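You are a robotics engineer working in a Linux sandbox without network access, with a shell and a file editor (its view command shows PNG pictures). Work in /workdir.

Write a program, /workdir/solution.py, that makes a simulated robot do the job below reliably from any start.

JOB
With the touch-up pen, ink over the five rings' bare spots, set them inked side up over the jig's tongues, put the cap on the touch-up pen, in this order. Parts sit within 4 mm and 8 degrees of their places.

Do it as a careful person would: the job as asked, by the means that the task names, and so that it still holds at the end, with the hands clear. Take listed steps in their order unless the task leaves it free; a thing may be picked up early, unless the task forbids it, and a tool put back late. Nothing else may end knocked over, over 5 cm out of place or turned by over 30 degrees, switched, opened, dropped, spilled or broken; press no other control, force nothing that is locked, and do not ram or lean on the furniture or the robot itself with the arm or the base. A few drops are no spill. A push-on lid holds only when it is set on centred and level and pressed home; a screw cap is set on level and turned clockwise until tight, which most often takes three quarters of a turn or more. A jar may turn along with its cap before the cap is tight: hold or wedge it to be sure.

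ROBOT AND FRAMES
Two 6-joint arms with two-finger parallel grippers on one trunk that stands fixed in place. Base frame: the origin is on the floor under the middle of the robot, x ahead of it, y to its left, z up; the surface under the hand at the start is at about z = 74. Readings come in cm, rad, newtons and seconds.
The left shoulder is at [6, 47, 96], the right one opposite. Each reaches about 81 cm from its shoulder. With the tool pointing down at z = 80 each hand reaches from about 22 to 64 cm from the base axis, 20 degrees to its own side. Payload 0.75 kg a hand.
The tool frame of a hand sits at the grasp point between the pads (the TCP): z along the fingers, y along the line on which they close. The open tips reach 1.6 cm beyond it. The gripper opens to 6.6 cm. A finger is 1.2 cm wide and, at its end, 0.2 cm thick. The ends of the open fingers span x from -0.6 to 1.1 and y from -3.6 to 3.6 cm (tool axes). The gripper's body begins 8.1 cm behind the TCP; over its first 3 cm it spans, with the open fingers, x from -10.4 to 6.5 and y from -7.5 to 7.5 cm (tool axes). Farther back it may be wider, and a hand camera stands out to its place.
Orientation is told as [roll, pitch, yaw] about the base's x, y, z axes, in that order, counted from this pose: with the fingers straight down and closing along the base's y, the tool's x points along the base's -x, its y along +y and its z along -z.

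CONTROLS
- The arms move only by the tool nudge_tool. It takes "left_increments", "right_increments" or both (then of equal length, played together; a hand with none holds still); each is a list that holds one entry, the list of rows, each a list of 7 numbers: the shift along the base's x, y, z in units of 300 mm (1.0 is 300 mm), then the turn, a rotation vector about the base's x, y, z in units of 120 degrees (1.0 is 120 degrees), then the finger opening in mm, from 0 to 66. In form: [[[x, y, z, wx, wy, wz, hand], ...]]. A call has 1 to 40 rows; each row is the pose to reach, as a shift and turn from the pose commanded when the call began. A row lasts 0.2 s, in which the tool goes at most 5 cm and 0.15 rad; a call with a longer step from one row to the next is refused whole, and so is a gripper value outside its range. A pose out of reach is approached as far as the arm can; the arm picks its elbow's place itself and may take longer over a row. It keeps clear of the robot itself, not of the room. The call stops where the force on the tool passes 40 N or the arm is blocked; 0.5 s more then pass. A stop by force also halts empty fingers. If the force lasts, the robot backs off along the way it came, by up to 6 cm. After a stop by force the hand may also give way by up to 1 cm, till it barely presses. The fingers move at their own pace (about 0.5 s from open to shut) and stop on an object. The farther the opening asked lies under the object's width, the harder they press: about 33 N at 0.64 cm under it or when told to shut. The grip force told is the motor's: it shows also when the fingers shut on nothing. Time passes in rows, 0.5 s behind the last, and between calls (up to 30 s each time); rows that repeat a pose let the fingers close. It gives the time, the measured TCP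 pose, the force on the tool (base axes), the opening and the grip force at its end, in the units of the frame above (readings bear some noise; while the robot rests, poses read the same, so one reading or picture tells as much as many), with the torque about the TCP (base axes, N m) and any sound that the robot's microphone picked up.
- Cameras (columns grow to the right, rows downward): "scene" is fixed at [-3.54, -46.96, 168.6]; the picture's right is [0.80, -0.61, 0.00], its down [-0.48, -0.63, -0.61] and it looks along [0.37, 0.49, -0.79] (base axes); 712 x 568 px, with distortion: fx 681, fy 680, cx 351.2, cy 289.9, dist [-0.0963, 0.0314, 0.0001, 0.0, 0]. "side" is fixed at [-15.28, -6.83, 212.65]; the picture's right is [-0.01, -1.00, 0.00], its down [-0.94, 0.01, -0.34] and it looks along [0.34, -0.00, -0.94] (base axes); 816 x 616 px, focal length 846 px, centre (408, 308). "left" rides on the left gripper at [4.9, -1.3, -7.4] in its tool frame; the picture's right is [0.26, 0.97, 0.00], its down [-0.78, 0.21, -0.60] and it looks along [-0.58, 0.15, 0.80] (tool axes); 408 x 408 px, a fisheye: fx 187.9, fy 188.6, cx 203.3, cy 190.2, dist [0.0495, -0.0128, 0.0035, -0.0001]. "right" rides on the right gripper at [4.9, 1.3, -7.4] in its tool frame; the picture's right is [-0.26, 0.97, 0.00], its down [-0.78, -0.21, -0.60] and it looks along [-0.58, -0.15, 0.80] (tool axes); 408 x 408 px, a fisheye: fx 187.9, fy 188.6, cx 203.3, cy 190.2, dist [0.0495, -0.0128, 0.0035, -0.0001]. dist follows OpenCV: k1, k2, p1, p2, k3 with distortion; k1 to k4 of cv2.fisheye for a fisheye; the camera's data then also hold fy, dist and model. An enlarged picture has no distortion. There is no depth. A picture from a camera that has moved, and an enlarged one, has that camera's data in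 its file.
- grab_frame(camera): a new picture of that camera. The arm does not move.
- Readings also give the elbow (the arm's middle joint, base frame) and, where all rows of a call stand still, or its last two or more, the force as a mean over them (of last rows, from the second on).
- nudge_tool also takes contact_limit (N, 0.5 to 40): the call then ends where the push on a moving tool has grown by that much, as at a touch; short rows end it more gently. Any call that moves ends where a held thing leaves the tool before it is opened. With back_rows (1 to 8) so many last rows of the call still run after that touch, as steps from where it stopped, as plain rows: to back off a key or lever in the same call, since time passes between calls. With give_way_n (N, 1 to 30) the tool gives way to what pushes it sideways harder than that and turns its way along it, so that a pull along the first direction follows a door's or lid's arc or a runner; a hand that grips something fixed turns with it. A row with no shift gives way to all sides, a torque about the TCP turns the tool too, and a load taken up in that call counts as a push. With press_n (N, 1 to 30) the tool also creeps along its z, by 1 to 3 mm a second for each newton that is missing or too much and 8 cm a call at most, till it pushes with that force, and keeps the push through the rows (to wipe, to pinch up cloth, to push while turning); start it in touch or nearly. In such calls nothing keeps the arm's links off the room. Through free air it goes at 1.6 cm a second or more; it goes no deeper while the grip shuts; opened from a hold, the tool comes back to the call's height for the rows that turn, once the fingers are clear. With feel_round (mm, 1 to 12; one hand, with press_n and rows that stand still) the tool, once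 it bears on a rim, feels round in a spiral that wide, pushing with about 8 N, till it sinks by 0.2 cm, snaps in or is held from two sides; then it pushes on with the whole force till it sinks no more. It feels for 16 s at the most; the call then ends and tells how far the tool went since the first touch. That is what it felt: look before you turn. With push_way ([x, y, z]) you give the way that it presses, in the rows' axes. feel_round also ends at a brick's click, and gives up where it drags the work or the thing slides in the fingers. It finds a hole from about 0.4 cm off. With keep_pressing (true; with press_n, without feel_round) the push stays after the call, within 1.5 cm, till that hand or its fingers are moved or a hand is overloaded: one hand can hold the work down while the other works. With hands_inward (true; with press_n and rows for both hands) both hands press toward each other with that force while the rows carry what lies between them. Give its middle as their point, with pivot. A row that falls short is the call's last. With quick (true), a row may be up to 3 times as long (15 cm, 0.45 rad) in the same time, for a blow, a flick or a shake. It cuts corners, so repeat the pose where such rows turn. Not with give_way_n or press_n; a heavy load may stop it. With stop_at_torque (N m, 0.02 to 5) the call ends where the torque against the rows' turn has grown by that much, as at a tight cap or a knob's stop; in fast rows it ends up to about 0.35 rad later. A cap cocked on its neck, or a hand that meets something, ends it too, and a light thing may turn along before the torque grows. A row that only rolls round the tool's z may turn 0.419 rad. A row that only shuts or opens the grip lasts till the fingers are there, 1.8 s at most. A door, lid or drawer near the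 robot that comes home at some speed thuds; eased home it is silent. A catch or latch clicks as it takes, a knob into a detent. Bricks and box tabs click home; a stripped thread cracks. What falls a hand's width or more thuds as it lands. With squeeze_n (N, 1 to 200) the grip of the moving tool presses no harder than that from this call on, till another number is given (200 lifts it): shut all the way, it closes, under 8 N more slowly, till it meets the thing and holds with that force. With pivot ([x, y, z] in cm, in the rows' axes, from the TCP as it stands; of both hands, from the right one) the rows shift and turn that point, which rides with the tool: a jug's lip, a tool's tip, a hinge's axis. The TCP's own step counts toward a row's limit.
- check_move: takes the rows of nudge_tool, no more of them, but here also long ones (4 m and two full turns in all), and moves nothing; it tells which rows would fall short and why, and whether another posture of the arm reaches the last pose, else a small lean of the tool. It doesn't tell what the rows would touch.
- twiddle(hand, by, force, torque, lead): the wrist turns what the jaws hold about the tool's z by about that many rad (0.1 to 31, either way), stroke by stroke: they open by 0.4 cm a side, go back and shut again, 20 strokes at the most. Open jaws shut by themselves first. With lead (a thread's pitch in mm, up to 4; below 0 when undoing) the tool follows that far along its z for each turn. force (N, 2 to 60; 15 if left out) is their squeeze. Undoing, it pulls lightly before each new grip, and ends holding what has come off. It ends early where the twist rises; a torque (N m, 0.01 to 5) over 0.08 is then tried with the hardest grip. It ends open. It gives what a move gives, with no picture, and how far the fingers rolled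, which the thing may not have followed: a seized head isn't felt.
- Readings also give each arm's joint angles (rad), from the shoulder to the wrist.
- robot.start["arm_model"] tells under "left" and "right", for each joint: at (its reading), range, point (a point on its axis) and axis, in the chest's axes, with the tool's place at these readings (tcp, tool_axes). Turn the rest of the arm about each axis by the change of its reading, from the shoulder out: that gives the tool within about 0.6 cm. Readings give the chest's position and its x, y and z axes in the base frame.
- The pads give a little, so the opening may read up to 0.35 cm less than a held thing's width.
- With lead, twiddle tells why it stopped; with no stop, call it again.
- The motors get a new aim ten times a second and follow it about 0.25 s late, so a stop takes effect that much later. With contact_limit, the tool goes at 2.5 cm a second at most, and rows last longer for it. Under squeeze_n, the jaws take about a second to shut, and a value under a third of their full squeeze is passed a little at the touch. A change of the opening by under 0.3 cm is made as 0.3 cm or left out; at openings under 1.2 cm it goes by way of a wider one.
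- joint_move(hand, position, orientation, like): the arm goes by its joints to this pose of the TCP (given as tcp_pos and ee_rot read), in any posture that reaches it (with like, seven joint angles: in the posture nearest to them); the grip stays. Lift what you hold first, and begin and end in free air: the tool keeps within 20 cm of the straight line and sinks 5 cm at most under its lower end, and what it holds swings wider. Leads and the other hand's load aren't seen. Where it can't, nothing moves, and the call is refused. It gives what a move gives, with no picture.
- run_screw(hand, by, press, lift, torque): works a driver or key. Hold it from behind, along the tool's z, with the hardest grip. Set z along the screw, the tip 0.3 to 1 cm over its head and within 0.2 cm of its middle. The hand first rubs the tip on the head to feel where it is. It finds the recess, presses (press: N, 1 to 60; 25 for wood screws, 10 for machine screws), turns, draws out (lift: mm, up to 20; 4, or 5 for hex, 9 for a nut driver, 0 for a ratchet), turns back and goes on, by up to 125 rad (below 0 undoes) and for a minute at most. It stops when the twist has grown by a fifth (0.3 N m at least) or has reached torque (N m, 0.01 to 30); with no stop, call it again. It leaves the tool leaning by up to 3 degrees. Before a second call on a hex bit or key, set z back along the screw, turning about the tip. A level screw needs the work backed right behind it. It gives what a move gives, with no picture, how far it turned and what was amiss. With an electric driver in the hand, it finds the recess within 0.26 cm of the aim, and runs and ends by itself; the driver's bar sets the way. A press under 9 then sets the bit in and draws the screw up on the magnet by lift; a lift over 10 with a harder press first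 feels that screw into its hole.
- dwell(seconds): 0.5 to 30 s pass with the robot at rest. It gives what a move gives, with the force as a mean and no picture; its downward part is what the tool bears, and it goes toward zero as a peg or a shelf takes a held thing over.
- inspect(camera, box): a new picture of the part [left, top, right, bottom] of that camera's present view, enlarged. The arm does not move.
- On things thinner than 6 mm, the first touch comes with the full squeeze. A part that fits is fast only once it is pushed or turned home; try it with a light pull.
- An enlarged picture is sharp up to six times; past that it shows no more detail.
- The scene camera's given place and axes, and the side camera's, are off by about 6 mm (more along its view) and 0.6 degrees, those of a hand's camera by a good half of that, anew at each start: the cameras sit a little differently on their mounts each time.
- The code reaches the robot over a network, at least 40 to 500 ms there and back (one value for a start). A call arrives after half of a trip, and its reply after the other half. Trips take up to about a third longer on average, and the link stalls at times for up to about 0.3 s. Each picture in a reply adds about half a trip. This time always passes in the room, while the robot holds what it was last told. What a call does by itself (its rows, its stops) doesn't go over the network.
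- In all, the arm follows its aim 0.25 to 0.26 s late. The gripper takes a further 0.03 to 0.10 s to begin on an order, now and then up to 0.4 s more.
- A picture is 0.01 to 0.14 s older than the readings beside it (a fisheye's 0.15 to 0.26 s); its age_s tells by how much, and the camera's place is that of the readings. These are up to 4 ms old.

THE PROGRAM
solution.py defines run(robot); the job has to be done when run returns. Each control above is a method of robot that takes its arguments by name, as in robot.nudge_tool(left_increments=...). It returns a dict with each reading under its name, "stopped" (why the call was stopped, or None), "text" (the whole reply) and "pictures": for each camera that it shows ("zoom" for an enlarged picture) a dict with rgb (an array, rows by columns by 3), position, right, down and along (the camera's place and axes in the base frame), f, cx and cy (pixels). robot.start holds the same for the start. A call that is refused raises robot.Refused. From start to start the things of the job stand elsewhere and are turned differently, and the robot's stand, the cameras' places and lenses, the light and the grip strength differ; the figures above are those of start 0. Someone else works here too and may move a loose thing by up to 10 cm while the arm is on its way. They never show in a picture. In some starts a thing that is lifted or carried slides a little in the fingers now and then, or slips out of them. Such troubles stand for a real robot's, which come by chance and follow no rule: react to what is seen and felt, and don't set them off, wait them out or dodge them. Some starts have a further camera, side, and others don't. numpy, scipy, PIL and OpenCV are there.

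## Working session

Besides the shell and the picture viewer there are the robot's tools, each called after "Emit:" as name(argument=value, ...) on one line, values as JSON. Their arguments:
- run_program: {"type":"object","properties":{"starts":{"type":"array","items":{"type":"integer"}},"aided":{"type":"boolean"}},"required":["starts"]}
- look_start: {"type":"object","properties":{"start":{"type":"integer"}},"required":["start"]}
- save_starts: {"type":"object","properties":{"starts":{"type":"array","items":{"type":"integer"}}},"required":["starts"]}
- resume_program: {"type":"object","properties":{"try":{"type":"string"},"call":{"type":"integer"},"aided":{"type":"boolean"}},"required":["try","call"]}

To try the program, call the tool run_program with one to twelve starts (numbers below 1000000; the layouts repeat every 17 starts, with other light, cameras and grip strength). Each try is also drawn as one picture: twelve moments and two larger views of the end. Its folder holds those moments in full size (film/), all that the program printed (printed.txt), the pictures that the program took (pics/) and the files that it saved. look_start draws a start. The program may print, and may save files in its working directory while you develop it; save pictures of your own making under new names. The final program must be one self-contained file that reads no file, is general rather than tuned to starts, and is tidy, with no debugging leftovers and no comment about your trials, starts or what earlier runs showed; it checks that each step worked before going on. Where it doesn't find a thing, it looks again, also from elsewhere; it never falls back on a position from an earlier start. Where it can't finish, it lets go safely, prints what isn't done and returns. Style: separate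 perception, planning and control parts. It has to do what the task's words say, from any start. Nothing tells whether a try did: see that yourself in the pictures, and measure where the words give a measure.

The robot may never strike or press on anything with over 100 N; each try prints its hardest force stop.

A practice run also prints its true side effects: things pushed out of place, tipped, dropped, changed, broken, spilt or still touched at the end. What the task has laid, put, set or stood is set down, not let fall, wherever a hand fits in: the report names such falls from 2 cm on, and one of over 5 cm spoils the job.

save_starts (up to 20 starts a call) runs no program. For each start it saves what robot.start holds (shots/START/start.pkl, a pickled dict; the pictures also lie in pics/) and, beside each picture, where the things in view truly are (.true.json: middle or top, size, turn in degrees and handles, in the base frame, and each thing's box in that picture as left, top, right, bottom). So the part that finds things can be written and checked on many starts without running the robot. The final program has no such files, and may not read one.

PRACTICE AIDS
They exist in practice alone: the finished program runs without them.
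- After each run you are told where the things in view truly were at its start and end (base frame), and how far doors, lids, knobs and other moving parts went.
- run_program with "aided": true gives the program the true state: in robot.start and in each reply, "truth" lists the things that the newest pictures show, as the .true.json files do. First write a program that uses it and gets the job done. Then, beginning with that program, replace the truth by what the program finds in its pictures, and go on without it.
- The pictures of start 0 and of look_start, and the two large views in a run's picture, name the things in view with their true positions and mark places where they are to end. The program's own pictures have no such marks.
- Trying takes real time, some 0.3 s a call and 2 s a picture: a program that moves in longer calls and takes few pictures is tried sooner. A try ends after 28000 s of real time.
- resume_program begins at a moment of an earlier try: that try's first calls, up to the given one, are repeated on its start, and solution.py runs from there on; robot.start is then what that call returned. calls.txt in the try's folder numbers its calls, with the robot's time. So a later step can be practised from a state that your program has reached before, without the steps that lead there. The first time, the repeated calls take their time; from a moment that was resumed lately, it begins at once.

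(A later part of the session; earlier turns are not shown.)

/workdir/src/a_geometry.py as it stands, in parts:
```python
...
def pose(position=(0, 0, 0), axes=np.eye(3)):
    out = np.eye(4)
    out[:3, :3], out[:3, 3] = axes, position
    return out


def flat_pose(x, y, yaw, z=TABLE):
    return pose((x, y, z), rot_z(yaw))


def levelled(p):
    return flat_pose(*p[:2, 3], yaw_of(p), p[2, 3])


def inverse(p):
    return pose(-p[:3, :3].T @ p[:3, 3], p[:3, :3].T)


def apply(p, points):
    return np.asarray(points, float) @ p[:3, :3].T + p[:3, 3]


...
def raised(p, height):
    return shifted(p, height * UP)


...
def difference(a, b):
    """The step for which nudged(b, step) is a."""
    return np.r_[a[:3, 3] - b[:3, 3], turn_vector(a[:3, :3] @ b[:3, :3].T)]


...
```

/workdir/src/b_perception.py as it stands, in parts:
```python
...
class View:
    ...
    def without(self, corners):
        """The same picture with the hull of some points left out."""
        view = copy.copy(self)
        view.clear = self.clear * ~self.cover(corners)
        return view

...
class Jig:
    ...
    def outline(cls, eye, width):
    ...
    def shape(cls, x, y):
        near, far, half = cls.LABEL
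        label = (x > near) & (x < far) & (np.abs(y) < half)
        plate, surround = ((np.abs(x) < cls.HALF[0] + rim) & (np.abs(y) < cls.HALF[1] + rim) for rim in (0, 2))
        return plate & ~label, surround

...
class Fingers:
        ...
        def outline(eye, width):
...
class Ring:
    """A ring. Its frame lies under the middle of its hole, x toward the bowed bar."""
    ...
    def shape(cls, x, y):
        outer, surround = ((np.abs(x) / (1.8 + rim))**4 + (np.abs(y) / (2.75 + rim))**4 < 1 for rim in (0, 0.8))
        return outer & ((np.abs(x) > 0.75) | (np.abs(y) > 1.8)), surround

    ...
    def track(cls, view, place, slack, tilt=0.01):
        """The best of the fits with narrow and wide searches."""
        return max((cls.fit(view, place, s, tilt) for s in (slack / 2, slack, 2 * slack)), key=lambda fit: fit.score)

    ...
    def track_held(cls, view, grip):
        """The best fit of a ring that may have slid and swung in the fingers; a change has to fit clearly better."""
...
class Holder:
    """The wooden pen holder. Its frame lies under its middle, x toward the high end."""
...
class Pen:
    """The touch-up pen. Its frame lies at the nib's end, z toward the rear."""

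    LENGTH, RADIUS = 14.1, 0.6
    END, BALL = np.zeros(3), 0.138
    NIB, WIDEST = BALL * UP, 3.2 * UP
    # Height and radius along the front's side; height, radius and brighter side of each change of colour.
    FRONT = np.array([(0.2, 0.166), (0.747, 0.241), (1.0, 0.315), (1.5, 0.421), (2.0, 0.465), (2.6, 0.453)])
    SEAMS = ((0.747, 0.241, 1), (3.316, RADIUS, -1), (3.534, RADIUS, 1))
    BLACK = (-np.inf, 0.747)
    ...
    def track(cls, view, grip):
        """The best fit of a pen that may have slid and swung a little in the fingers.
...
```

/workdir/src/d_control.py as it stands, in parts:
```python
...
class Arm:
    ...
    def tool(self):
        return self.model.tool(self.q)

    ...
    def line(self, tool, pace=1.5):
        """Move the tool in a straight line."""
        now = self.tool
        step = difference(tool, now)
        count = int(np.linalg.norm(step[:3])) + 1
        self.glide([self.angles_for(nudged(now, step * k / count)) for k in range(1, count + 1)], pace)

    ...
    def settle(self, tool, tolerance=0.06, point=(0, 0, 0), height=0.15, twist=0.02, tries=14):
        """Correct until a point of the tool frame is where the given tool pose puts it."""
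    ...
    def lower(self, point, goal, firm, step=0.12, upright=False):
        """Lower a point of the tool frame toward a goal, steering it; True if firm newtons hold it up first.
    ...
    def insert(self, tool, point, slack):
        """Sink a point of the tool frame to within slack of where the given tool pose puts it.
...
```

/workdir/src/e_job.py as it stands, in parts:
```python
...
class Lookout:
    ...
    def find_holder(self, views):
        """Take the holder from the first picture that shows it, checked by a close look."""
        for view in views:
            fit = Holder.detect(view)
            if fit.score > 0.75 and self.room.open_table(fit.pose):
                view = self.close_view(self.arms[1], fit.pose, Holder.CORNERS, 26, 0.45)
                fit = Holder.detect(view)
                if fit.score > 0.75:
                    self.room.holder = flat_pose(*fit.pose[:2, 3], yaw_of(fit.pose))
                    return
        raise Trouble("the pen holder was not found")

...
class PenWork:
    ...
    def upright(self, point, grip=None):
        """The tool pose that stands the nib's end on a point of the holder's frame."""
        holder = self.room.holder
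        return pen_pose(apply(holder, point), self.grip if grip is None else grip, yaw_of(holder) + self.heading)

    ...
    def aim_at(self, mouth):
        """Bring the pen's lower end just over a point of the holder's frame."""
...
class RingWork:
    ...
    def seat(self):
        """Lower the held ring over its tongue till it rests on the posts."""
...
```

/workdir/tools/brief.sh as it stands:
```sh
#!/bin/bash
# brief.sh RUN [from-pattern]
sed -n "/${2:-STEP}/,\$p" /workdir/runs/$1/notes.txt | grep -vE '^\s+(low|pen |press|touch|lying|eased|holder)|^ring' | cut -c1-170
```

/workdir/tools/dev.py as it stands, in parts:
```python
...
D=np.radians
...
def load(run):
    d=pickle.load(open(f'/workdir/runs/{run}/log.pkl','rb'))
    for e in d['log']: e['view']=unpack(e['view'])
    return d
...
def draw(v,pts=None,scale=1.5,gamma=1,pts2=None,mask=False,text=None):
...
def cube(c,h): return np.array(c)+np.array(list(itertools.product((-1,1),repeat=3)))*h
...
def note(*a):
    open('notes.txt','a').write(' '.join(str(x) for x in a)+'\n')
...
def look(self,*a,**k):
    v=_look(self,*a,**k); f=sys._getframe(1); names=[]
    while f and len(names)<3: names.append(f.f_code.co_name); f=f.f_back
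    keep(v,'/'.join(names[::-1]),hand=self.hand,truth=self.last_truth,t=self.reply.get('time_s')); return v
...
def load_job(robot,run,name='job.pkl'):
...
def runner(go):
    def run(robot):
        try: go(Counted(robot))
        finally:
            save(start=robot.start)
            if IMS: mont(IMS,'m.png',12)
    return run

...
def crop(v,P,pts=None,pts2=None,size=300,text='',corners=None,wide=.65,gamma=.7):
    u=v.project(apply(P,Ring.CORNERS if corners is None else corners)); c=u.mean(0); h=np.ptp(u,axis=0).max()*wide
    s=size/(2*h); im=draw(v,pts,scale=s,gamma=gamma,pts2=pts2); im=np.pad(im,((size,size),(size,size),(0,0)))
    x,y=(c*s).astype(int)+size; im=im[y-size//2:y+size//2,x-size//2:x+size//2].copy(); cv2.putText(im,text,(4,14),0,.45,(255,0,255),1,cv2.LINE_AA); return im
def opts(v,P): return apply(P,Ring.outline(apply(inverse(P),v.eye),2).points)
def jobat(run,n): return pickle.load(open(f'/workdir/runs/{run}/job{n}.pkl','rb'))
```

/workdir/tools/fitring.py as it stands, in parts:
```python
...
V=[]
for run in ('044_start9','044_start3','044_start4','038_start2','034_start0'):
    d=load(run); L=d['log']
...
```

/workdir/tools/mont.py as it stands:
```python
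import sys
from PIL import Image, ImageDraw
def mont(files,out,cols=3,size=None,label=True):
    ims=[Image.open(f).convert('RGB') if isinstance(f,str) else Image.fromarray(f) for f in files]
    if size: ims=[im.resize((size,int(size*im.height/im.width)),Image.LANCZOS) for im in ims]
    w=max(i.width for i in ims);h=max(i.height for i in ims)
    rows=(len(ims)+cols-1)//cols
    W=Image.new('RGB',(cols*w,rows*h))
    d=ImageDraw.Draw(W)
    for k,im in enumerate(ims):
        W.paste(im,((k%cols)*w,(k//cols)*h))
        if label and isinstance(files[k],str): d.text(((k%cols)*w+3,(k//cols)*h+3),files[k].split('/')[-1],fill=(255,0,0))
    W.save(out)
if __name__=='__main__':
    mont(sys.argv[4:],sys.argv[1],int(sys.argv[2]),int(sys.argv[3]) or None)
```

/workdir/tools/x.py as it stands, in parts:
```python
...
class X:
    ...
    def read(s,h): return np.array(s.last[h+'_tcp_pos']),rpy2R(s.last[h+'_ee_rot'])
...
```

```bash
cd /workdir; tools/brief.sh 048_start4 'STEP fetch' | grep -n -A14 'plan 3' | head -60; echo; echo ==== 5; tools/brief.sh 048_start5 | grep -B3 -A8 TROUBLE; tools/brief.sh 048_start5 'STEP fetch' | grep -E 'down|sits|STEP|peck|plan'
```

```text
32:  plan 3 left 5 None
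33-TROUBLE a ring is not where it was ['fetch', 'pick', 'sight_lying']
34-STEP find_ring_again 3 t 732.3 look 112 call 595
35-STEP fetch 0 t 741.7 look 115 call 601
36-  plan 0 left 7 None
37-  pinch [0.6 0.6 0.5] [-2.6  3.9  7.9]
38-  held 1.00 102 [ 0.   0.1  0.1  0.3  0.1 -0.1] 3.38
39-STEP deliver t 758.2 look 118 call 618
40-  held 1.00 101 [-0.2  0.3 -0.4 -0.1  0.2  0.1] 3.38
41-  seat 0.88 70 [-0.   1.2 -0.6 -0.   0.   0. ]
42-  held 0.93 93 [-0.   0.  -0.2  0.1  0.1 -0.1] 3.38
43-  seat 0.85 61 [-2.1  1.9 -3.4 -0.   0.   0. ]
44-  held 0.93 94 [ 0.1 -0.2  0.3  0.4 -0.5  0.1] 3.38
45-  down [ 1.   0.1  2.9 -0.6 -2.8  0.1] [-0.4 -0.2  5.1]
46-  sits 0.94 116 [-1.3  1.6 -1.6 -0.4 -1.5 -0. ]
--
60:  plan 3 left 5 None
61-TROUBLE a ring is not where it was ['fetch', 'pick', 'sight_lying']
62-STEP find_ring_again 3 t 853.8 look 130 call 706
63-STEP fetch 3 t 863.4 look 133 call 712
64:  plan 3 left 5 None
65-TROUBLE a ring is not where it was ['fetch', 'pick', 'sight_lying']
66-STEP find_ring_again 3 t 870.4 look 134 call 715
67-STEP fetch 3 t 880.1 look 137 call 721
68:  plan 3 left 5 None
69-TROUBLE a ring is not where it was ['fetch', 'pick', 'sight_lying']
70-STEP find_ring_again 3 t 887.0 look 138 call 724
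71-STEP fetch 3 t 896.9 look 141 call 730
72:  plan 3 left 5 None
73-TROUBLE a ring is not where it was ['fetch', 'pick', 'sight_lying']
74-STEP find_ring_again 3 t 903.8 look 142 call 733
75-STEP fetch 3 t 913.1 look 145 call 739
76:  plan 3 left 5 None
77-TROUBLE a ring is not where it was ['fetch', 'pick', 'sight_lying']
78-STEP find_ring_again 3 t 920.0 look 146 call 742
79-STEP fetch 3 t 929.2 look 149 call 748
80:  plan 3 left 5 None
81-TROUBLE a ring is not where it was ['fetch', 'pick', 'sight_lying']
82-STEP find_ring_again 3 t 936.3 look 150 call 751
83-STEP fetch 3 t 945.9 look 153 call 757
84:  plan 3 left 5 None
85-TROUBLE a ring is not where it was ['fetch', 'pick', 'sight_lying']
86-STEP find_ring_again 3 t 952.8 look 154 call 760
87-STEP fetch 3 t 962.0 look 157 call 766
88:  plan 3 left 5 None
89-TROUBLE a ring is not where it was ['fetch', 'pick', 'sight_lying']
90-STEP find_ring_again 3 t 969.3 look 158 call 769
91-STEP fetch 3 t 978.5 look 161 call 775
92:  plan 3 left 5 None
93-TROUBLE a ring is not where it was ['fetch', 'pick', 'sight_lying']
94-STEP find_ring_again 3 t 985.4 look 162 call 778
95-STEP fetch 3 t 994.6 look 165 call 784
96:  plan 3 left 5 None
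97-TROUBLE a ring is not where it was ['fetch', 'pick', 'sight_lying']
98-STEP find_ring_again 3 t 1001.8 look 166 call 787
99-STEP fetch 3 t 1011.4 look 169 call 793
100:  plan 3 left 5 None
101-TROUBLE a ring is not where it was ['fetch', 'pick', 'sight_lying']
102-STEP find_ring_again 3 t 1018.2 look 170 call 796
103-STEP fetch 3 t 1027.9 look 173 call 802

==== 5
STEP ink 2 t 438.5 look 72 call 340
STEP ink 3 t 447.3 look 74 call 346
STEP ink 1 t 454.0 look 76 call 351
TROUBLE the pen does not reach a ring ['ink']
STEP stage 1 t 456.6 look 76 call 353
  put_back foot [3.  0.  0.6] [0.   0.   0.13]
  peck [ 0.7  0.5 29.9] [0.8 0.1 5.5]
  peck [-0.3  1.  29.2] [-0.7  0.   4.7]
  peck [ 0.4 -1.   0.9] [0.1 0.9 7.1]
STEP stage 1 t 525.2 look 81 call 426
STEP take_to_ink t 525.2 look 81 call 426
STEP ink 0 t 537.0 look 84 call 434
--
  sits 0.71 88 [-0.3  0.6 -1.  -0.1 -0.6 -0.3]
STEP fetch 0 t 782.5 look 114 call 658
  plan 0 left 7 None
TROUBLE a ring is not where it was ['fetch', 'pick', 'sight_lying']
STEP find_ring_again 0 t 792.5 look 115 call 663
STEP fetch 1 t 813.3 look 118 call 670
  plan 1 left 7 None
  pinch [ 0.4 -0.9  0.4] [-2.5  3.6  8.4]
  held 1.00 101 [-0.3  0.1 -0.2 -0.3 -0.2  0.4] 3.39
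STEP deliver t 840.7 look 121 call 689
  held 0.96 95 [-0.2  0.1  0.  -0.2  0.  -0.2] 3.39
  seat 0.91 113 [-0.4  0.8 -0.3 -0.   0.   0. ]
STEP fetch 4 t 608.5 look 93 call 502
  plan 4 right 9 None
STEP deliver t 631.2 look 96 call 522
  down [ 0.1  1.7  3.4 14.2 -0.6 -0.7] [-1.2  3.2  6.6]
  sits 0.65 80 [0.1 0.3 2.7 2.7 0.1 0.4]
STEP fetch 2 t 662.1 look 100 call 553
  plan 2 left 21 None
STEP deliver t 690.7 look 103 call 571
  down [-0.2 -0.1  0.1  0.3  0.5  1.1] [-3.7 -2.   7.4]
  sits 0.77 95 [-0.8 -0.4 -1.1 -0.1  0.1  0.9]
STEP fetch 3 t 721.7 look 107 call 600
  plan 3 left 7 None
STEP deliver t 741.1 look 110 call 616
  down [ 1.1 -0.6  1.5 -1.7 -2.4 -0.2] [-2.7  2.8  4.7]
  sits 0.71 88 [-0.3  0.6 -1.  -0.1 -0.6 -0.3]
STEP fetch 0 t 782.5 look 114 call 658
  plan 0 left 7 None
STEP find_ring_again 0 t 792.5 look 115 call 663
STEP fetch 1 t 813.3 look 118 call 670
  plan 1 left 7 None
STEP deliver t 840.7 look 121 call 689
  down [ 0.8 -0.8  0.7  0.7 -0.4 -0.1] [-1.6  2.1  7.4]
  sits 0.80 99 [-0.3  0.2 -1.  -0.  -0.6 -0.1]
STEP fetch 0 t 870.4 look 125 call 718
  plan 0 left 9 None
STEP deliver t 895.8 look 128 call 738
  down [ 1.1 -0.5  0.6 -0.1  0.3 -0.5] [-3.   2.6  7.1]
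  sits 0.85 106 [-0.4  1.5 -1.   0.  -0.1 -0.6]
STEP take_to_cap t 923.8 look 132 call 764
STEP cap t 945.7 look 135 call 774
  peck [-0.1  0.1  2.8] [0.5 0.7 5.5]
STEP put_back t 984.7 look 140 call 814
  peck [ 1.2  1.2 56.6] [-0.2 -0.8  6.6]
  peck [-0.5  0.9  1.5] [-0.2 -0.7  7.7]
```

```bash
cd /workdir; grep -A3 'plan 3 left 5' runs/048_start4/notes.txt | grep lying | head -3; cat > /tmp/a.py <<'E'
import sys; sys.path.insert(0,'/workdir/tools')
from dev import *
ims=[]
L=load('048_start4')['log']; j=jobat('048_start4',712); ring=[r for r in j.room.rings if r.tongue==3][0]
for k in (133,137):
    v=L[k]['view']; f=Ring.track(v,levelled(ring.pose),.5); print(L[k]['tag'],f.score,f.count,apply(inverse(f.pose),v.eye))
    ims+= [crop(v,f.pose,None,None,450,str(k)),crop(v,f.pose,None,opts(v,f.pose),450,str(k))]
L=load('048_start5')['log']; j=jobat('048_start5',553)
for k in (98,99):
    v=L[k]['view']; s=j.room.seat(4); ims+=[crop(v,s,None,opts(v,s) if k==99 else None,450,L[k]['tag'],wide=.8)]
mont(ims,'/tmp/m.png',3)
E
python /tmp/a.py
```

```text
  lying 0.68 84 [-2.   0.  -0.3  0.  -0.1 -0.1]
TROUBLE a ring is not where it was ['fetch', 'pick', 'sight_lying']
  lying 0.70 87 [-2.5  1.1  0.3 -0.  -0.1 -0.1]
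fetch/pick/sight_lying 0.7096774193548387 88 [-8.46 -1.69  6.03]
fetch/pick/sight_lying 0.6935483870967742 86 [-8.4  -1.74  6.17]
```

View /tmp/m.png

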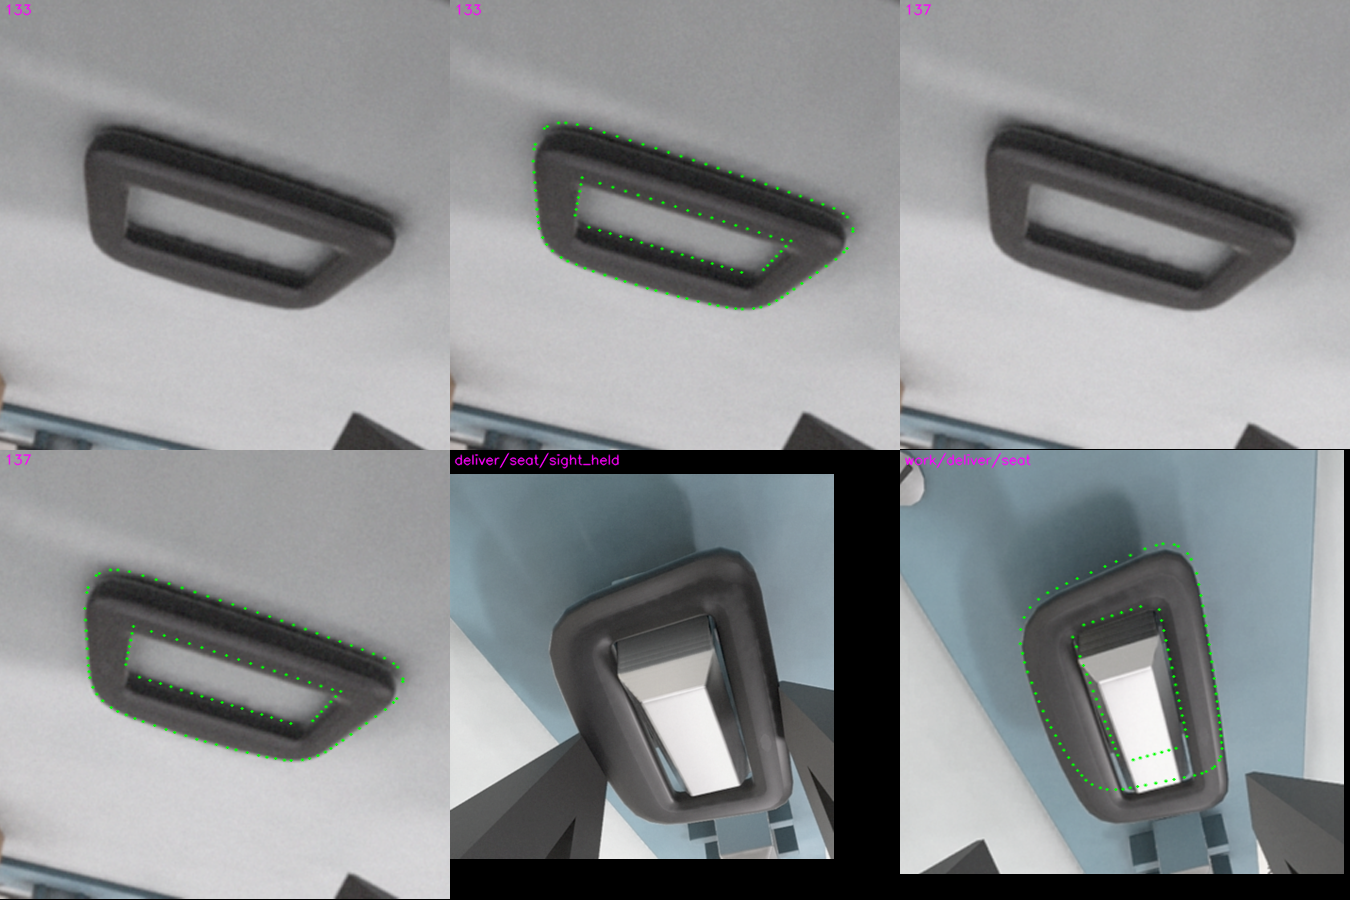

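```bash
cd /workdir; sed -n '/STEP deliver t 631/,/STEP fetch 2/p' runs/048_start5/notes.txt; cat > /tmp/a.py <<'E'
import sys; sys.path.insert(0,'/workdir/tools')
from dev import *
ims=[]
L=load('048_start5')['log']; j=jobat('048_start5',522); g=j.hands.grip; room=j.room
for k in (96,97,98):
    v=L[k]['view']; f=Ring.track_held(v,g); g=inverse(v.tool)@f.pose
    w=v.without(apply(f.pose,1.08*Ring.CORNERS)); fj=Jig.fit(w,room.jig,np.r_[[.25]*3,[.004]*3],(8,4,2.5,2))
    s=fj.pose@inverse(room.jig)@room.seat(4)
    print(k,'%.2f %.2f'%(f.score,fj.score),10*apply(inverse(s),f.pose[:3,3]),np.degrees(difference(f.pose,s)[3:]),[np.array(t['centre'])-(48.4+.145+.16,14-15.2,74+1.78+.25) for t in L[k]['truth'] if t['name']=='coated ring' and t['centre'][0]>45 and abs(t['centre'][1])<3],apply(inverse(s),v.eye))
    ims.append(draw(v,apply(fj.pose,Jig.outline(apply(inverse(fj.pose),v.eye),2).points),480/v.rgb.shape[0],pts2=opts(v,f.pose)))
mont(ims,'/tmp/m.png',3)
E
python /tmp/a.py
```

```text
STEP deliver t 631.2 look 96 call 522
  held 0.99 96 [-0.1  0.3 -0.1  0.   0.   0.2] 3.38
  seat 0.85 123 [-0.3 -0.7  1.3 -0.   0.  -0. ]
      low [-0.7  0.4  6.5] 1.1 [-0.1  0.  -0.2]
      low [-0.6 -1.2  2.7] 0.0 [-0.4  0.2 -0.1]
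      low [-1.3 -2.  -2.1] 1.2 [-0.6  0.5 -0.1]
  held 0.71 68 [-0.   0.5 -0.5 -0.1  0.3  0. ] 3.38
  seat 0.82 127 [ 0.5 -1.1  1.3  0.  -0.  -0. ]
      low [-0.6 -0.4 21.1] 1.0 [-0.1  0.1  0.1]
      low [-1.5 -1.1 17.4] 0.9 [-0.3  0.3  0.1]
      low [-0.8  0.5 17.1] 1.2 [-0.1  0.1 -0.3]
      low [-1.3  0.3 15.1] 2.2 [-0.2  0.3 -0.3]
      low [ 1.2  1.9 16.3] 0.6 [ 0.3 -0.3 -0.6]
      low [ 0.4  1.3 14.4] 1.3 [ 0.1 -0.2 -0.3]
      low [-0.9  1.  14.3] 2.7 [ 0.   0.1 -0.2]
      low [-0.1  0.9 14.7] 3.5 [-0.1  0.  -0.4]
      low [ 0.5  1.1 14.3] 2.5 [ 0.  -0.1 -0.5]
      low [-0.2  1.1 12.4] 3.5 [ 0.1  0.  -0.5]
      low [ 0.   1.5 11.7] 3.1 [ 0.2 -0.2 -0.1]
      low [-0.4  1.3 11.6] 3.8 [ 0.1 -0.  -0.2]
      low [-0.4  1.3 11.6] 3.2 [ 0.1 -0.  -0.2]
      low [-0.5  1.1  9.8] 4.1 [ 0.  -0.  -0.2]
      low [0.3 1.3 9.7] 4.5 [ 0.1 -0.3 -0.2]
      low [-0.2  1.   8.4] 5.5 [ 0.  -0.  -0.4]
      low [-0.   1.2  8.8] 6.6 [ 0.1 -0.  -0.5]
  held 0.85 86 [ 0.1  0.5  0.6 14.4 -1.  -0.2] 3.38
  down [ 0.1  1.7  3.4 14.2 -0.6 -0.7] [-1.2  3.2  6.6]
  sits 0.65 80 [0.1 0.3 2.7 2.7 0.1 0.4]
STEP fetch 2 t 662.1 look 100 call 553
96 0.99 0.85 [ 1.02  0.53 35.82] [ 0.11 -0.16  0.25] [array([ 0.09, -0.1 ,  3.57])] [-1.08 -7.57  9.61]
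97 0.71 0.82 [-2.17 -1.11 14.75] [-0.62  0.86 -0.06] [array([-0.2 , -0.3 ,  1.57])] [-1.36 -7.71  7.65]
98 0.85 0.00 [0.6  0.61 4.68] [14.28 -0.65 -0.81] [array([-0.  , -0.1 ,  0.37])] [-1.24 -7.61  6.51]
```

```bash
cd /workdir; tools/brief.sh 048_start6 | grep -E 'STEP|TROUBLE|plan' | sed -n '1,40p'; sed -n '/STEP take_to_cap/,$p' runs/048_start6/notes.txt | grep -v low | cut -c1-130
```

```text
STEP survey t 0.0 look 0 call 0
STEP stage 3 t 196.6 look 37 call 82
STEP stage 2 t 196.6 look 37 call 82
STEP stage 4 t 196.6 look 37 call 82
STEP stage 0 t 196.6 look 37 call 82
  plan 0 left 19 [33.86  6.08]
STEP deliver t 218.4 look 40 call 100
STEP stage 1 t 236.0 look 42 call 113
STEP take_to_ink t 236.0 look 42 call 113
STEP ink 3 t 257.2 look 45 call 124
STEP ink 2 t 295.7 look 53 call 165
STEP ink 4 t 343.7 look 61 call 219
TROUBLE the pen does not reach a ring ['ink']
STEP stage 4 t 346.2 look 61 call 221
STEP stage 4 t 395.6 look 66 call 275
STEP take_to_ink t 395.6 look 66 call 275
STEP ink 0 t 408.1 look 69 call 284
STEP ink 1 t 481.0 look 80 call 364
STEP ink 4 t 536.8 look 88 call 427
TROUBLE the pen does not reach a ring ['ink']
STEP stage 4 t 539.3 look 88 call 429
STEP stage 4 t 591.8 look 93 call 486
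STEP take_to_ink t 591.8 look 93 call 486
STEP ink 4 t 603.1 look 96 call 494
TROUBLE the pen does not reach a ring ['ink']
STEP stage 4 t 604.6 look 96 call 495
STEP stage 4 t 652.8 look 101 call 551
STEP take_to_ink t 652.8 look 101 call 551
STEP ink 4 t 663.8 look 104 call 559
TROUBLE the pen does not reach a ring ['ink']
STEP stage 4 t 665.3 look 104 call 560
STEP stage 4 t 716.3 look 109 call 619
STEP take_to_ink t 716.3 look 109 call 619
STEP ink 4 t 729.2 look 112 call 629
TROUBLE the pen does not reach a ring ['ink']
STEP stage 4 t 730.7 look 112 call 630
STEP stage 4 t 800.0 look 117 call 709
STEP take_to_ink t 800.0 look 117 call 709
STEP ink 4 t 811.4 look 120 call 717
TROUBLE the pen does not reach a ring ['ink']
STEP take_to_cap t 1907.0 look 249 call 1824
  holder 0.97 112 [ 0.2  0.2 -0.4  0.  -0.   0. ]
  holder 0.95 86 [ 0.3 -0.7 -0.4  0.   0.  -0.1]
  pen 0.83 lean 10.8 [0.17 0.02 8.07] w 1.04
STEP cap t 1925.4 look 252 call 1834
  pen 0.80 lean 10.8 [0.17 0.   8.07] w 1.04
  holder 1.00 118 [-0.7  0.   0.7 -0.   0.  -0.1]
  pen 0.72 lean 11.0 [0.15 0.   8.07] w 1.04
  holder 1.00 118 [-0.1 -0.9 -0.2 -0.   0.   0. ]
  peck [1.7 0.9 1. ] [0.3 1.2 5.3]
   press [-0.2 -0.1 -1.4  0.   0.   0. ] [-0.2  0.2  7.7] 
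   press [ 0.2 -1.  -1.9  0.  -0.  -0.1] [-1.5  0.6  6.4] snap
   press [ 0.2 -1.  -1.9  0.  -0.  -0.1] [-1.1  0.3  9.8] snap
  pen 0.81 lean 12.1 [ 0.25 -0.02  7.82] w 1.04
STEP put_back t 1962.6 look 257 call 1874
  put_back foot [3.  0.  1.6] [0. 0. 0.]
  pen 0.85 lean 12.1 [ 0.26 -0.01  7.82] w 1.04
  holder 1.00 102 [ 0.3  0.8  0.3 -0.  -0.   0. ]
  pen 0.87 lean 12.1 [ 0.26 -0.01  7.82] w 1.04
  holder 0.98 101 [-0.  -0.4  0.3  0.  -0.  -0. ]
  peck [-0.9 -0.  56.2] [-2.2  0.3  8.5]
  peck [ 1.3  1.5 57. ] [0.3 0.1 8.2]
  peck [ 0.9 -0.8 57.4] [1.4 0.4 5.8]
  peck [ 2.4  1.7 57.5] [-3.  -1.5  5.9]
  peck [-0.  -0.3 56.8] [ 2.1 -0.4  6.6]
  peck [ 1.9  0.3 56.5] [-0.7  1.4  9.6]
  peck [ 1.4  1.9 57.1] [ 0.4 -1.4  9.6]
  peck [-0.1 -0.9 57.8] [0.2 0.  6.7]
  peck [ 2.3  0.1 57. ] [-1.1 -0.4  5.6]
  peck [ 0.1  0.1 56.8] [ 1.9 -0.1  7.1]
  peck [ 3.5 -0.8 56.8] [0.1 1.9 7.6]
  peck [ 2.7  2.7 62.2] [1.5 1.8 8.8]
TROUBLE the pen did not go into its hole ['put_back']
STEP put_back t 2070.2 look 261 call 1994
  put_back foot [3.  0.  1.6] [0. 0. 0.]
  pen 0.83 lean 15.0 [ 0.26 -0.02  7.84] w 1.04
  holder 1.00 103 [ 0.2 -1.4 -0.5 -0.   0.  -0.2]
  pen 0.86 lean 16.1 [ 0.17 -0.    7.86] w 1.04
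  holder 0.99 103 [-0.1 -0.2  0.4  0.   0.   0. ]
  peck [ 0.4  0.1 56.8] [-0.6 -0.3  7.2]
  peck [-0.5  0.9 56.4] [-1.5 -1.2  7.2]
  peck [ 0.5 -1.2 56.4] [-0.3 -1.4  7.3]
  peck [ 1.4  1.4 57.4] [-0.8  0.4  8.2]
  peck [-0.8 -0.4 55.5] [ 0.9 -0.4  5.6]
  peck [ 2.8 -0.3 56.9] [-3.2 -0.4  5.5]
  peck [ 1.   2.  56.9] [-0.9  0.   7.5]
  peck [-0.3 -1.5 56.8] [1.8 1.  5.8]
  peck [ 3.2  1.5 57.6] [-1.6 -0.7  5.8]
  peck [-0.4  1.1 56.6] [3.8 1.3 9.2]
  peck [ 1.7 -1.1 56.3] [-1.   0.3  9. ]
  peck [ 2.7  2.7 57.1] [ 0.7 -1.6  9.2]
TROUBLE the pen did not go into its hole ['put_back']
STEP put_back t 2177.0 look 265 call 2114
  put_back foot [-3.   0.   1.5] [0. 0. 0.]
  pen 0.79 lean 18.4 [ 0.13 -0.02  7.88] w 1.04
  holder 1.00 118 [ 0.5 -0.5 -1.3  0.   0.   0.1]
  pen 0.80 lean 18.5 [ 0.11 -0.02  7.88] w 1.04
  holder 1.00 119 [ 0.4 -0.2  1.1  0.  -0.  -0. ]
  peck [1.  0.9 3.6] [-1.8 -1.2  9.4]
  holder 0.98 125 [ 0.8  0.2 -0.4 -0.  -0.  -0.2]
```

```bash
cd /workdir; cat > /tmp/a.py <<'E'
import sys; sys.path.insert(0,'/workdir/tools')
from dev import *
ims=[]
L=load('048_start6')['log']
for k in (250,255,256,259,260,264): v=L[k]['view']; ims.append(draw(v,None,470/v.rgb.shape[0],.7,text='%d %s'%(k,L[k]['tag'][-20:])))
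mont(ims,'/tmp/m.png',3)
for k in range(249,len(L)): print(k,[(t['name'][-3:],t['centre'],t['yaw']) for t in L[k]['truth'] if 'pen' in t['name']])
E
python /tmp/a.py
```

```text
249 [('pen', [48.1, -27.8, 81.7], -68.0), ('der', [47.2, -24.6, 77.3], -75.0), ('cap', [46.5, -21.8, 76.5], -75.0)]
250 [('pen', [48.1, -27.8, 81.7], -68.0), ('der', [47.2, -24.6, 77.3], -75.0), ('cap', [46.5, -21.8, 76.5], -75.0)]
251 [('pen', [47.8, -27.9, 89.5], -68.0), ('der', [47.2, -24.6, 77.3], -76.0), ('cap', [46.5, -21.9, 76.5], -76.0)]
252 [('pen', [46.6, -21.9, 87.6], -69.0), ('cap', [46.5, -21.9, 76.5], -76.0), ('der', [47.2, -24.6, 77.3], -76.0)]
253 [('pen', [46.6, -21.9, 87.6], -69.0), ('cap', [46.5, -21.9, 76.5], -76.0), ('der', [47.2, -24.6, 77.3], -76.0)]
254 [('pen', [46.5, -21.8, 86.4], -69.0), ('cap', [46.5, -21.9, 76.5], -76.0), ('der', [47.2, -24.6, 77.3], -76.0)]
255 [('pen', [46.5, -21.8, 86.4], -69.0), ('cap', [46.5, -21.9, 76.5], -76.0), ('der', [47.2, -24.6, 77.3], -76.0)]
256 [('pen', [46.5, -21.9, 89.3], -69.0), ('cap', [46.3, -22.0, 83.4], -76.0), ('der', [47.2, -24.7, 77.3], -75.0)]
257 [('pen', [48.1, -27.7, 90.1], -69.0), ('cap', [48.1, -27.7, 84.2], -76.0), ('der', [47.2, -24.7, 77.3], -75.0)]
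258 [('pen', [48.1, -27.7, 90.1], -69.0), ('cap', [48.1, -27.7, 84.2], -76.0), ('der', [47.2, -24.7, 77.3], -75.0)]
259 [('pen', [48.2, -27.7, 89.2], -69.0), ('cap', [48.2, -27.6, 83.3], -76.0), ('der', [47.2, -24.7, 77.3], -75.0)]
260 [('pen', [48.2, -27.7, 89.2], -69.0), ('cap', [48.2, -27.6, 83.3], -76.0), ('der', [47.2, -24.7, 77.3], -75.0)]
261 [('pen', [48.1, -27.7, 90.4], -72.0), ('cap', [47.8, -27.9, 84.5], -79.0), ('der', [47.3, -24.8, 77.3], -77.0)]
262 [('pen', [48.1, -27.7, 90.4], -72.0), ('cap', [47.8, -27.9, 84.5], -79.0), ('der', [47.3, -24.8, 77.3], -77.0)]
263 [('pen', [48.2, -27.9, 89.2], -74.0), ('cap', [48.1, -27.9, 83.3], -81.0), ('der', [47.3, -24.8, 77.3], -77.0)]
264 [('pen', [48.2, -27.9, 89.2], -74.0), ('cap', [48.1, -27.9, 83.3], -81.0), ('der', [47.3, -24.8, 77.3], -77.0)]
265 [('pen', [46.8, -22.1, 86.4], -74.0), ('cap', [46.6, -22.2, 80.5], -81.0), ('der', [47.2, -24.9, 77.3], -76.0)]
266 [('pen', [46.8, -22.1, 86.4], -74.0), ('cap', [46.6, -22.2, 80.4], -81.0), ('der', [47.2, -24.9, 77.3], -76.0)]
267 [('pen', [46.9, -22.0, 84.6], -73.0), ('cap', [46.9, -22.0, 78.7], -80.0), ('der', [47.2, -24.9, 77.3], -76.0)]
268 [('pen', [46.9, -22.0, 84.6], -73.0), ('cap', [46.9, -22.0, 78.6], -80.0), ('der', [47.2, -24.9, 77.3], -76.0)]
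269 [('pen', [46.8, -22.0, 82.5], -75.0), ('cap', [46.8, -22.0, 76.5], -82.0), ('der', [47.4, -24.8, 77.3], -78.0)]
```

View /tmp/m.png

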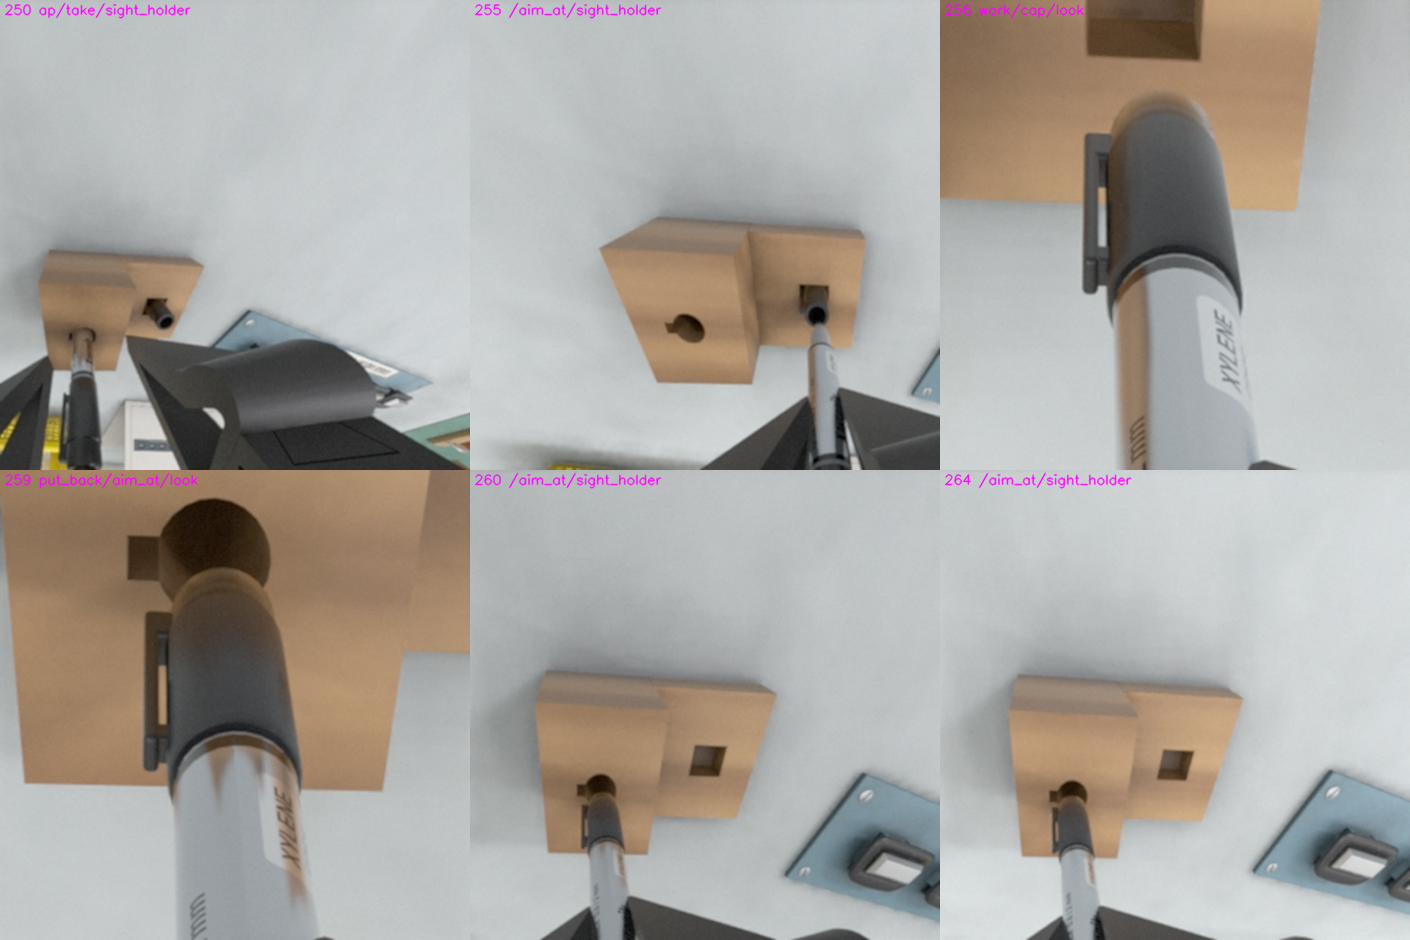

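```bash
cd /workdir; cat > /tmp/a.py <<'E'
import sys,glob,re; sys.path.insert(0,'/workdir/tools')
from dev import *
np.set_printoptions(precision=1)
for run in ('048_start5','048_start6','048_start7','044_start9'):
    L=load(run)['log']; N=open(f'/workdir/runs/{run}/notes.txt').read()
    steps=re.findall(r'STEP (cap|put_back) t \S+ look (\d+) call (\d+)',N[N.index('STEP take_to_cap'):])
    for name,k,n in steps[:2]:
        k=int(k); j=jobat(run,n); g=j.pen.grip; kind=j.pen.kind; H=j.room.holder
        for i in (k,k+2):
            f=kind.track(L[i]['view'],g); g=f.pose; v=L[i+1]['view']
            h=Holder.fit(v.without(apply(v.tool@g,Pen.HULL)),levelled(H),.3).pose
            T={t['name']:t for t in L[i]['truth']}
            Ht=flat_pose(*T['pen holder']['centre'][:2],D(T['pen holder']['yaw']))
            est=apply(inverse(h)@v.tool@g,[(0,0,7.05),(0,0,1.05)]); tr=apply(inverse(Ht),[T['touch-up pen']['centre'],T['pen cap']['centre']])
            print(run,name,'pen est-true',10*(est-tr)[0],'cap',10*(est-tr)[1] if kind is CappedPen else '','eye',apply(inverse(h),v.eye)-est[1],'hz %.1f'%(10*(h[2,3]-74)),'%.2f'%f.score)
E
python /tmp/a.py
```

```text
048_start5 cap pen est-true [-1.4 -0.8  2.5] cap  eye [ 1.8 -5.5 13.3] hz -0.3 0.81
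048_start5 cap pen est-true [-1.5 -0.6  3.1] cap  eye [ 1.8 -5.4 13.4] hz -0.2 0.63
048_start5 put_back pen est-true [-1.4 -0.8  2.2] cap [-1.1 -1.4  1.2] eye [ 1.9 -5.7 13.1] hz -0.0 0.80
048_start5 put_back pen est-true [-1.  -0.7  2.2] cap [-1.7 -1.   2.2] eye [ 1.9 -5.7 13.1] hz 0.1 0.81
048_start6 cap pen est-true [-1.7  0.1  1.3] cap  eye [ 0.8 -6.3 13.8] hz 0.3 0.80
048_start6 cap pen est-true [-2.  -0.1  0.9] cap  eye [ 0.8 -6.3 13.8] hz 0.1 0.72
048_start6 put_back pen est-true [-0.9 -0.9  3.4] cap [-0.9 -1.5  2.4] eye [ 0.8 -6.2 13.4] hz 0.4 0.85
048_start6 put_back pen est-true [-1.4 -0.9  3.3] cap [-0.9 -1.1  2.3] eye [ 0.9 -6.3 13.4] hz 0.7 0.87
048_start7 cap pen est-true [-0.3  0.4  1.3] cap  eye [-1.9 -5.9 13.7] hz -1.0 0.87
048_start7 cap pen est-true [-1.   0.   0.5] cap  eye [-2.  -5.8 13.7] hz -0.9 0.71
048_start7 put_back pen est-true [-0.3 -0.2  0.6] cap [-0.8 -1.1 -0.4] eye [-2.  -5.8 13.6] hz 0.2 0.85
048_start7 put_back pen est-true [ 0.1 -0.1  0.6] cap [-1.6 -0.8 -0.4] eye [-2.  -6.  13.6] hz -0.5 0.84
044_start9 cap pen est-true [-0.9 -0.   1.2] cap  eye [ 0.3 -6.2 13.5] hz 0.7 0.83
044_start9 cap pen est-true [-1.   0.2  0.5] cap  eye [ 0.3 -5.9 13.7] hz -0.2 0.72
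044_start9 put_back pen est-true [-0.9 -0.5  2.3] cap [-1.4 -0.4  1.3] eye [ 0.2 -6.1 13.2] hz 0.1 0.83
044_start9 put_back pen est-true [-1.2  0.3  2.5] cap [-1.3 -0.8  1.5] eye [ 0.5 -6.1 13.2] hz 0.3 0.83
```

```bash
cd /workdir; cat > tools/exp.py <<'E'
from dev import *
def go(robot):
    job=load_job(robot,'048_start6','job1874.pkl')
    arm=job.arms[1]; pen=job.pen; room=job.room
    pen.aim_at(np.r_[Holder.HOLE[:2],Holder.HIGH])
    foot=Holder.HOLE-pen.kind.END
    point=apply(pen.grip,pen.kind.WIDEST)
    for aside in ((0,0,0),(0,-.15,0),(-.15,0,0),(-.1,-.25,0)):
        tool=pen.upright(foot+np.array(aside))
        arm.settle(raised(tool,6.3),.05,point,.2,.03)
        for stage in (0,1):
            if stage: arm.lower(point,apply(tool,point)+4*UP,3.0,.14,True)
            v=arm.look(apply(room.holder,cube((3,0,7.3),1.3)))
            note(aside,10*apply(inverse(room.holder)@arm.tool@pen.grip,pen.kind.END)-(30,0,66.3),arm.force,[(t['name'][-3:],t['centre'],t['yaw']) for t in arm.last_truth if 'pen' in t['name']])
        arm.line(raised(tool,6.6))
run=runner(go)
E
```

```text
(no output)
```

Emit:
resume_program(try="048_start6", call=1874, aided=true)

```text
start 6: the program ran to its end; ended at 2037 s after 92 calls; force stops 0; side effects: tu pen is still touched; picture: runs/049_start6/film.png
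truly, at the start (base frame, cm): touch-up pen middle [49.0, -27.0, 81.7], turned -65.0 degrees; drying jig middle [48.4, 9.0, 75.5], turned -90.0 degrees; coated ring middle [33.0, 25.5, 74.2], turned 45.0 degrees; coated ring middle [25.9, 10.5, 74.2], turned -120.0 degrees; coated ring middle [39.2, 0.5, 74.2], turned -66.0 degrees; coated ring middle [28.9, -3.6, 74.2], turned -173.0 degrees; coated ring middle [38.7, 13.4, 74.2], turned 107.0 degrees; pen cap middle [46.5, -21.4, 76.5], turned -65.0 degrees; pen holder middle [47.7, -24.0, 77.3], turned -65.0 degrees; drying leaflet middle [68.0, 5.4, 87.3], turned -83.0 degrees
truly, at the end (base frame, cm): touch-up pen middle [47.9, -27.7, 88.7], turned -70.0 degrees; drying jig middle [48.4, 9.0, 75.5], turned -90.0 degrees; coated ring middle [48.7, 24.2, 76.0], turned -90.0 degrees; coated ring middle [48.7, 16.6, 76.0], turned -89.0 degrees; coated ring middle [48.7, 9.0, 76.0], turned -90.0 degrees; coated ring middle [48.6, 1.4, 76.0], turned -90.0 degrees; coated ring middle [48.7, -6.2, 76.0], turned -90.0 degrees; pen cap middle [47.8, -27.8, 82.8], turned -77.0 degrees; pen holder middle [47.2, -24.7, 77.3], turned -75.0 degrees; lot basket middle [74.6, -33.0, 77.5], turned -86.0 degrees; ring bundle middle [44.6, -59.0, 76.1], turned -75.0 degrees; drying leaflet middle [68.0, 5.4, 87.3], turned -83.0 degrees; raw slider middle [33.9, 79.5, 76.5], turned -90.0 degrees; raw rectangle ring middle [38.2, 79.5, 76.5], turned -90.0 degrees; raw d-ring middle [42.5, 79.5, 76.6], turned -90.0 degrees; raw rectangle ring middle [46.8, 79.5, 76.5], turned -90.0 degrees
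truly, parts that move: tray left inner wall turns from 90 (shut) to 0 (open) degrees: 0 at the start, 0 to 0 on the way, 0 at the end; tray left front ear turns from 90 (shut) to 0 (open) degrees: 0 at the start, 0 to 0 on the way, 0 at the end; tray left wall top turns from 90 (shut) to 0 (open) degrees: 0 at the start, 0 to 0 on the way, 0 at the end; tray left outer wall turns from 90 (shut) to 0 (open) degrees: 0 at the start, 0 to 0 on the way, 0 at the end; tray left back ear turns from 90 (shut) to 0 (open) degrees: 0 at the start, 0 to 0 on the way, 0 at the end
```

```bash
cd /workdir; tail -n +5 runs/049_start6/notes.txt | cut -c1-200; cat > /tmp/a.py <<'E'
import sys; sys.path.insert(0,'/workdir/tools')
from dev import *
L=load('049_start6')['log'][4:]
mont([draw(e['view'],scale=360/e['view'].rgb.shape[0],gamma=.6,text=str(k)) for k,e in enumerate(L)],'/tmp/m.png',4)
E
python /tmp/a.py
```

```text
(0, 0, 0) [0.23 0.07 4.33] [ 2.7  1.6 -0.2] [('pen', [48.1, -27.8, 88.8], -69.0), ('cap', [48.1, -27.8, 82.9], -76.0), ('der', [47.2, -24.7, 77.3], -75.0)]
      low [ 2.4  0.2 25. ] 1.0 [ 0.3 -0.4 -0.1]
      low [-0.7  0.4 24.1] 0.5 [ 0.2  0.1 -0.1]
      low [ 0.4  0.3 24. ] 1.8 [ 0.2 -0.2 -0.1]
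      low [ 1.9  1.  24.3] 0.9 [ 0.3 -0.5 -0.1]
      low [ 0.2  0.2 22.1] 0.6 [ 0.2 -0.2 -0.1]
      low [-0.3 -0.  21.5] 1.2 [ 0.2 -0.1 -0.1]
      low [ 0.7  0.4 21.7] 1.7 [ 0.2 -0.3 -0. ]
      low [ 0.9  0.9 21.5] 1.7 [ 0.4 -0.4 -0.1]
      low [-0.3  0.4 17.7] 1.3 [ 0.2 -0.  -0.1]
      low [-0.3  0.4 17.7] 1.3 [ 0.2 -0.  -0.1]
      low [-0.6  0.2 16.7] 3.8 [ 0.2  0.  -0.1]
      low [ 0.   0.  16.8] 6.6 [ 0.1 -0.1 -0.1]
(0, 0, 0) [-0.09  0.28 -3.5 ] [-2.3 -0.1  6.6] [('pen', [48.1, -27.7, 88.1], -70.0), ('cap', [48.1, -27.7, 82.1], -77.0), ('der', [47.2, -24.7, 77.3], -75.0)]
(0, -0.15, 0) [-0.32 -1.35  3.33] [-0.1 -0.1 -2.2] [('pen', [48.0, -27.7, 88.7], -70.0), ('cap', [47.9, -27.7, 82.8], -77.0), ('der', [47.2, -24.7, 77.3], -75.0)]
      low [ 1.1  1.7 23.9] 0.1 [ 0.1 -0.3  0. ]
      low [ 1.9 -0.1 23.8] 0.4 [-0.3 -0.5  0.3]
      low [ 2.  -0.3 23.8] 1.6 [-0.3 -0.5  0.3]
      low [ 1.4  1.1 23.9] 0.9 [ 0.  -0.4  0.1]
      low [-0.5  0.3 22.3] 1.8 [-0.1 -0.1  0.1]
      low [-0.5  0.3 22.3] 0.7 [-0.1 -0.1  0.1]
      low [ 0.2  0.7 22.4] 1.5 [-0.  -0.3  0.4]
      low [ 1.  -0.2 21.9] 1.7 [-0.2 -0.5  0.4]
      low [-0.3  0.4 20. ] 0.3 [-0.1 -0.2  0.5]
      low [-0.1 -0.3 18.6] 1.8 [-0.3 -0.3  0.5]
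      low [-0.5 -0.9 17.3] 0.8 [-0.3 -0.3  0.5]
      low [-0.2 -0.9 16.4] 3.6 [-0.2 -0.2  0.5]
      low [ 0.2 -0.5 16.5] 5.2 [-0.1 -0.3  0.5]
(0, -0.15, 0) [ 0.51 -1.3  -3.79] [ 0.  -1.2  5.2] [('pen', [48.0, -27.8, 88.1], -70.0), ('cap', [47.9, -27.8, 82.1], -77.0), ('der', [47.2, -24.7, 77.3], -75.0)]
(-0.15, 0, 0) [-1.8  -0.23  0.84] [-3.9 -2.   0.6] [('pen', [48.1, -27.6, 88.5], -70.0), ('cap', [48.0, -27.6, 82.6], -77.0), ('der', [47.2, -24.7, 77.3], -75.0)]
      low [ 1.2  0.8 20.9] 1.6 [ 0.2 -0.4 -0. ]
      low [ 0.9  0.7 20.3] 1.7 [ 0.2 -0.4 -0. ]
      low [-0.1  0.2 18.9] 2.5 [ 0.1 -0.3 -0. ]
      low [-0.8  0.3 17.5] 2.2 [ 0.1 -0.1 -0. ]
      low [ 0.   0.1 17.3] 3.9 [ 0.3 -0.3 -0.1]
      low [ 0.8  0.3 17.4] 7.9 [ 0.2 -0.5 -0.1]
(-0.15, 0, 0) [-1.68  1.01 -2.89] [-1.3  0.   7.9] [('pen', [48.1, -27.6, 88.1], -70.0), ('cap', [48.1, -27.6, 82.1], -77.0), ('der', [47.2, -24.7, 77.3], -75.0)]
(-0.1, -0.25, 0) [-1.28 -2.47  1.82] [ 3.9  1.2 -1.5] [('pen', [47.9, -27.7, 88.6], -71.0), ('cap', [47.8, -27.7, 82.7], -77.0), ('der', [47.2, -24.7, 77.3], -75.0)]
      low [ 2.   0.2 22.4] 0.4 [ 0.1 -0.4  0.2]
      low [ 2.4 -0.7 22.4] 0.0 [ 0.2 -0.4 -0.4]
      low [ 1.6  1.  22.4] 1.5 [ 0.2 -0.3 -0.2]
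      low [ 0.5  0.5 21.5] 1.1 [ 0.1 -0.2 -0.2]
      low [ 0.5  1.  21. ] 0.6 [ 0.2 -0.3 -0.2]
      low [ 0.4 -0.  20.4] 0.4 [-0.  -0.3 -0.1]
      low [ 0.1 -1.2 19.8] 0.1 [-0.2 -0.3 -0.1]
      low [-0.5  0.  19.8] 2.1 [ 0.1 -0.1 -0.2]
      low [ 0.1  0.8 19.1] 1.8 [ 0.1 -0.2 -0.2]
      low [ 0.7  1.  18.4] 2.8 [ 0.2 -0.5 -0.1]
      low [ 0.4  0.3 17. ] 4.3 [ 0.1 -0.4 -0. ]
      low [ 0.5  0.3 16.5] 7.6 [ 0.1 -0.4 -0. ]
(-0.1, -0.25, 0) [-1.26 -1.72 -3.77] [-1.   0.8  7.6] [('pen', [47.9, -27.7, 88.1], -71.0), ('cap', [47.9, -27.7, 82.1], -78.0), ('der', [47.2, -24.7, 77.3], -75.0)]
```

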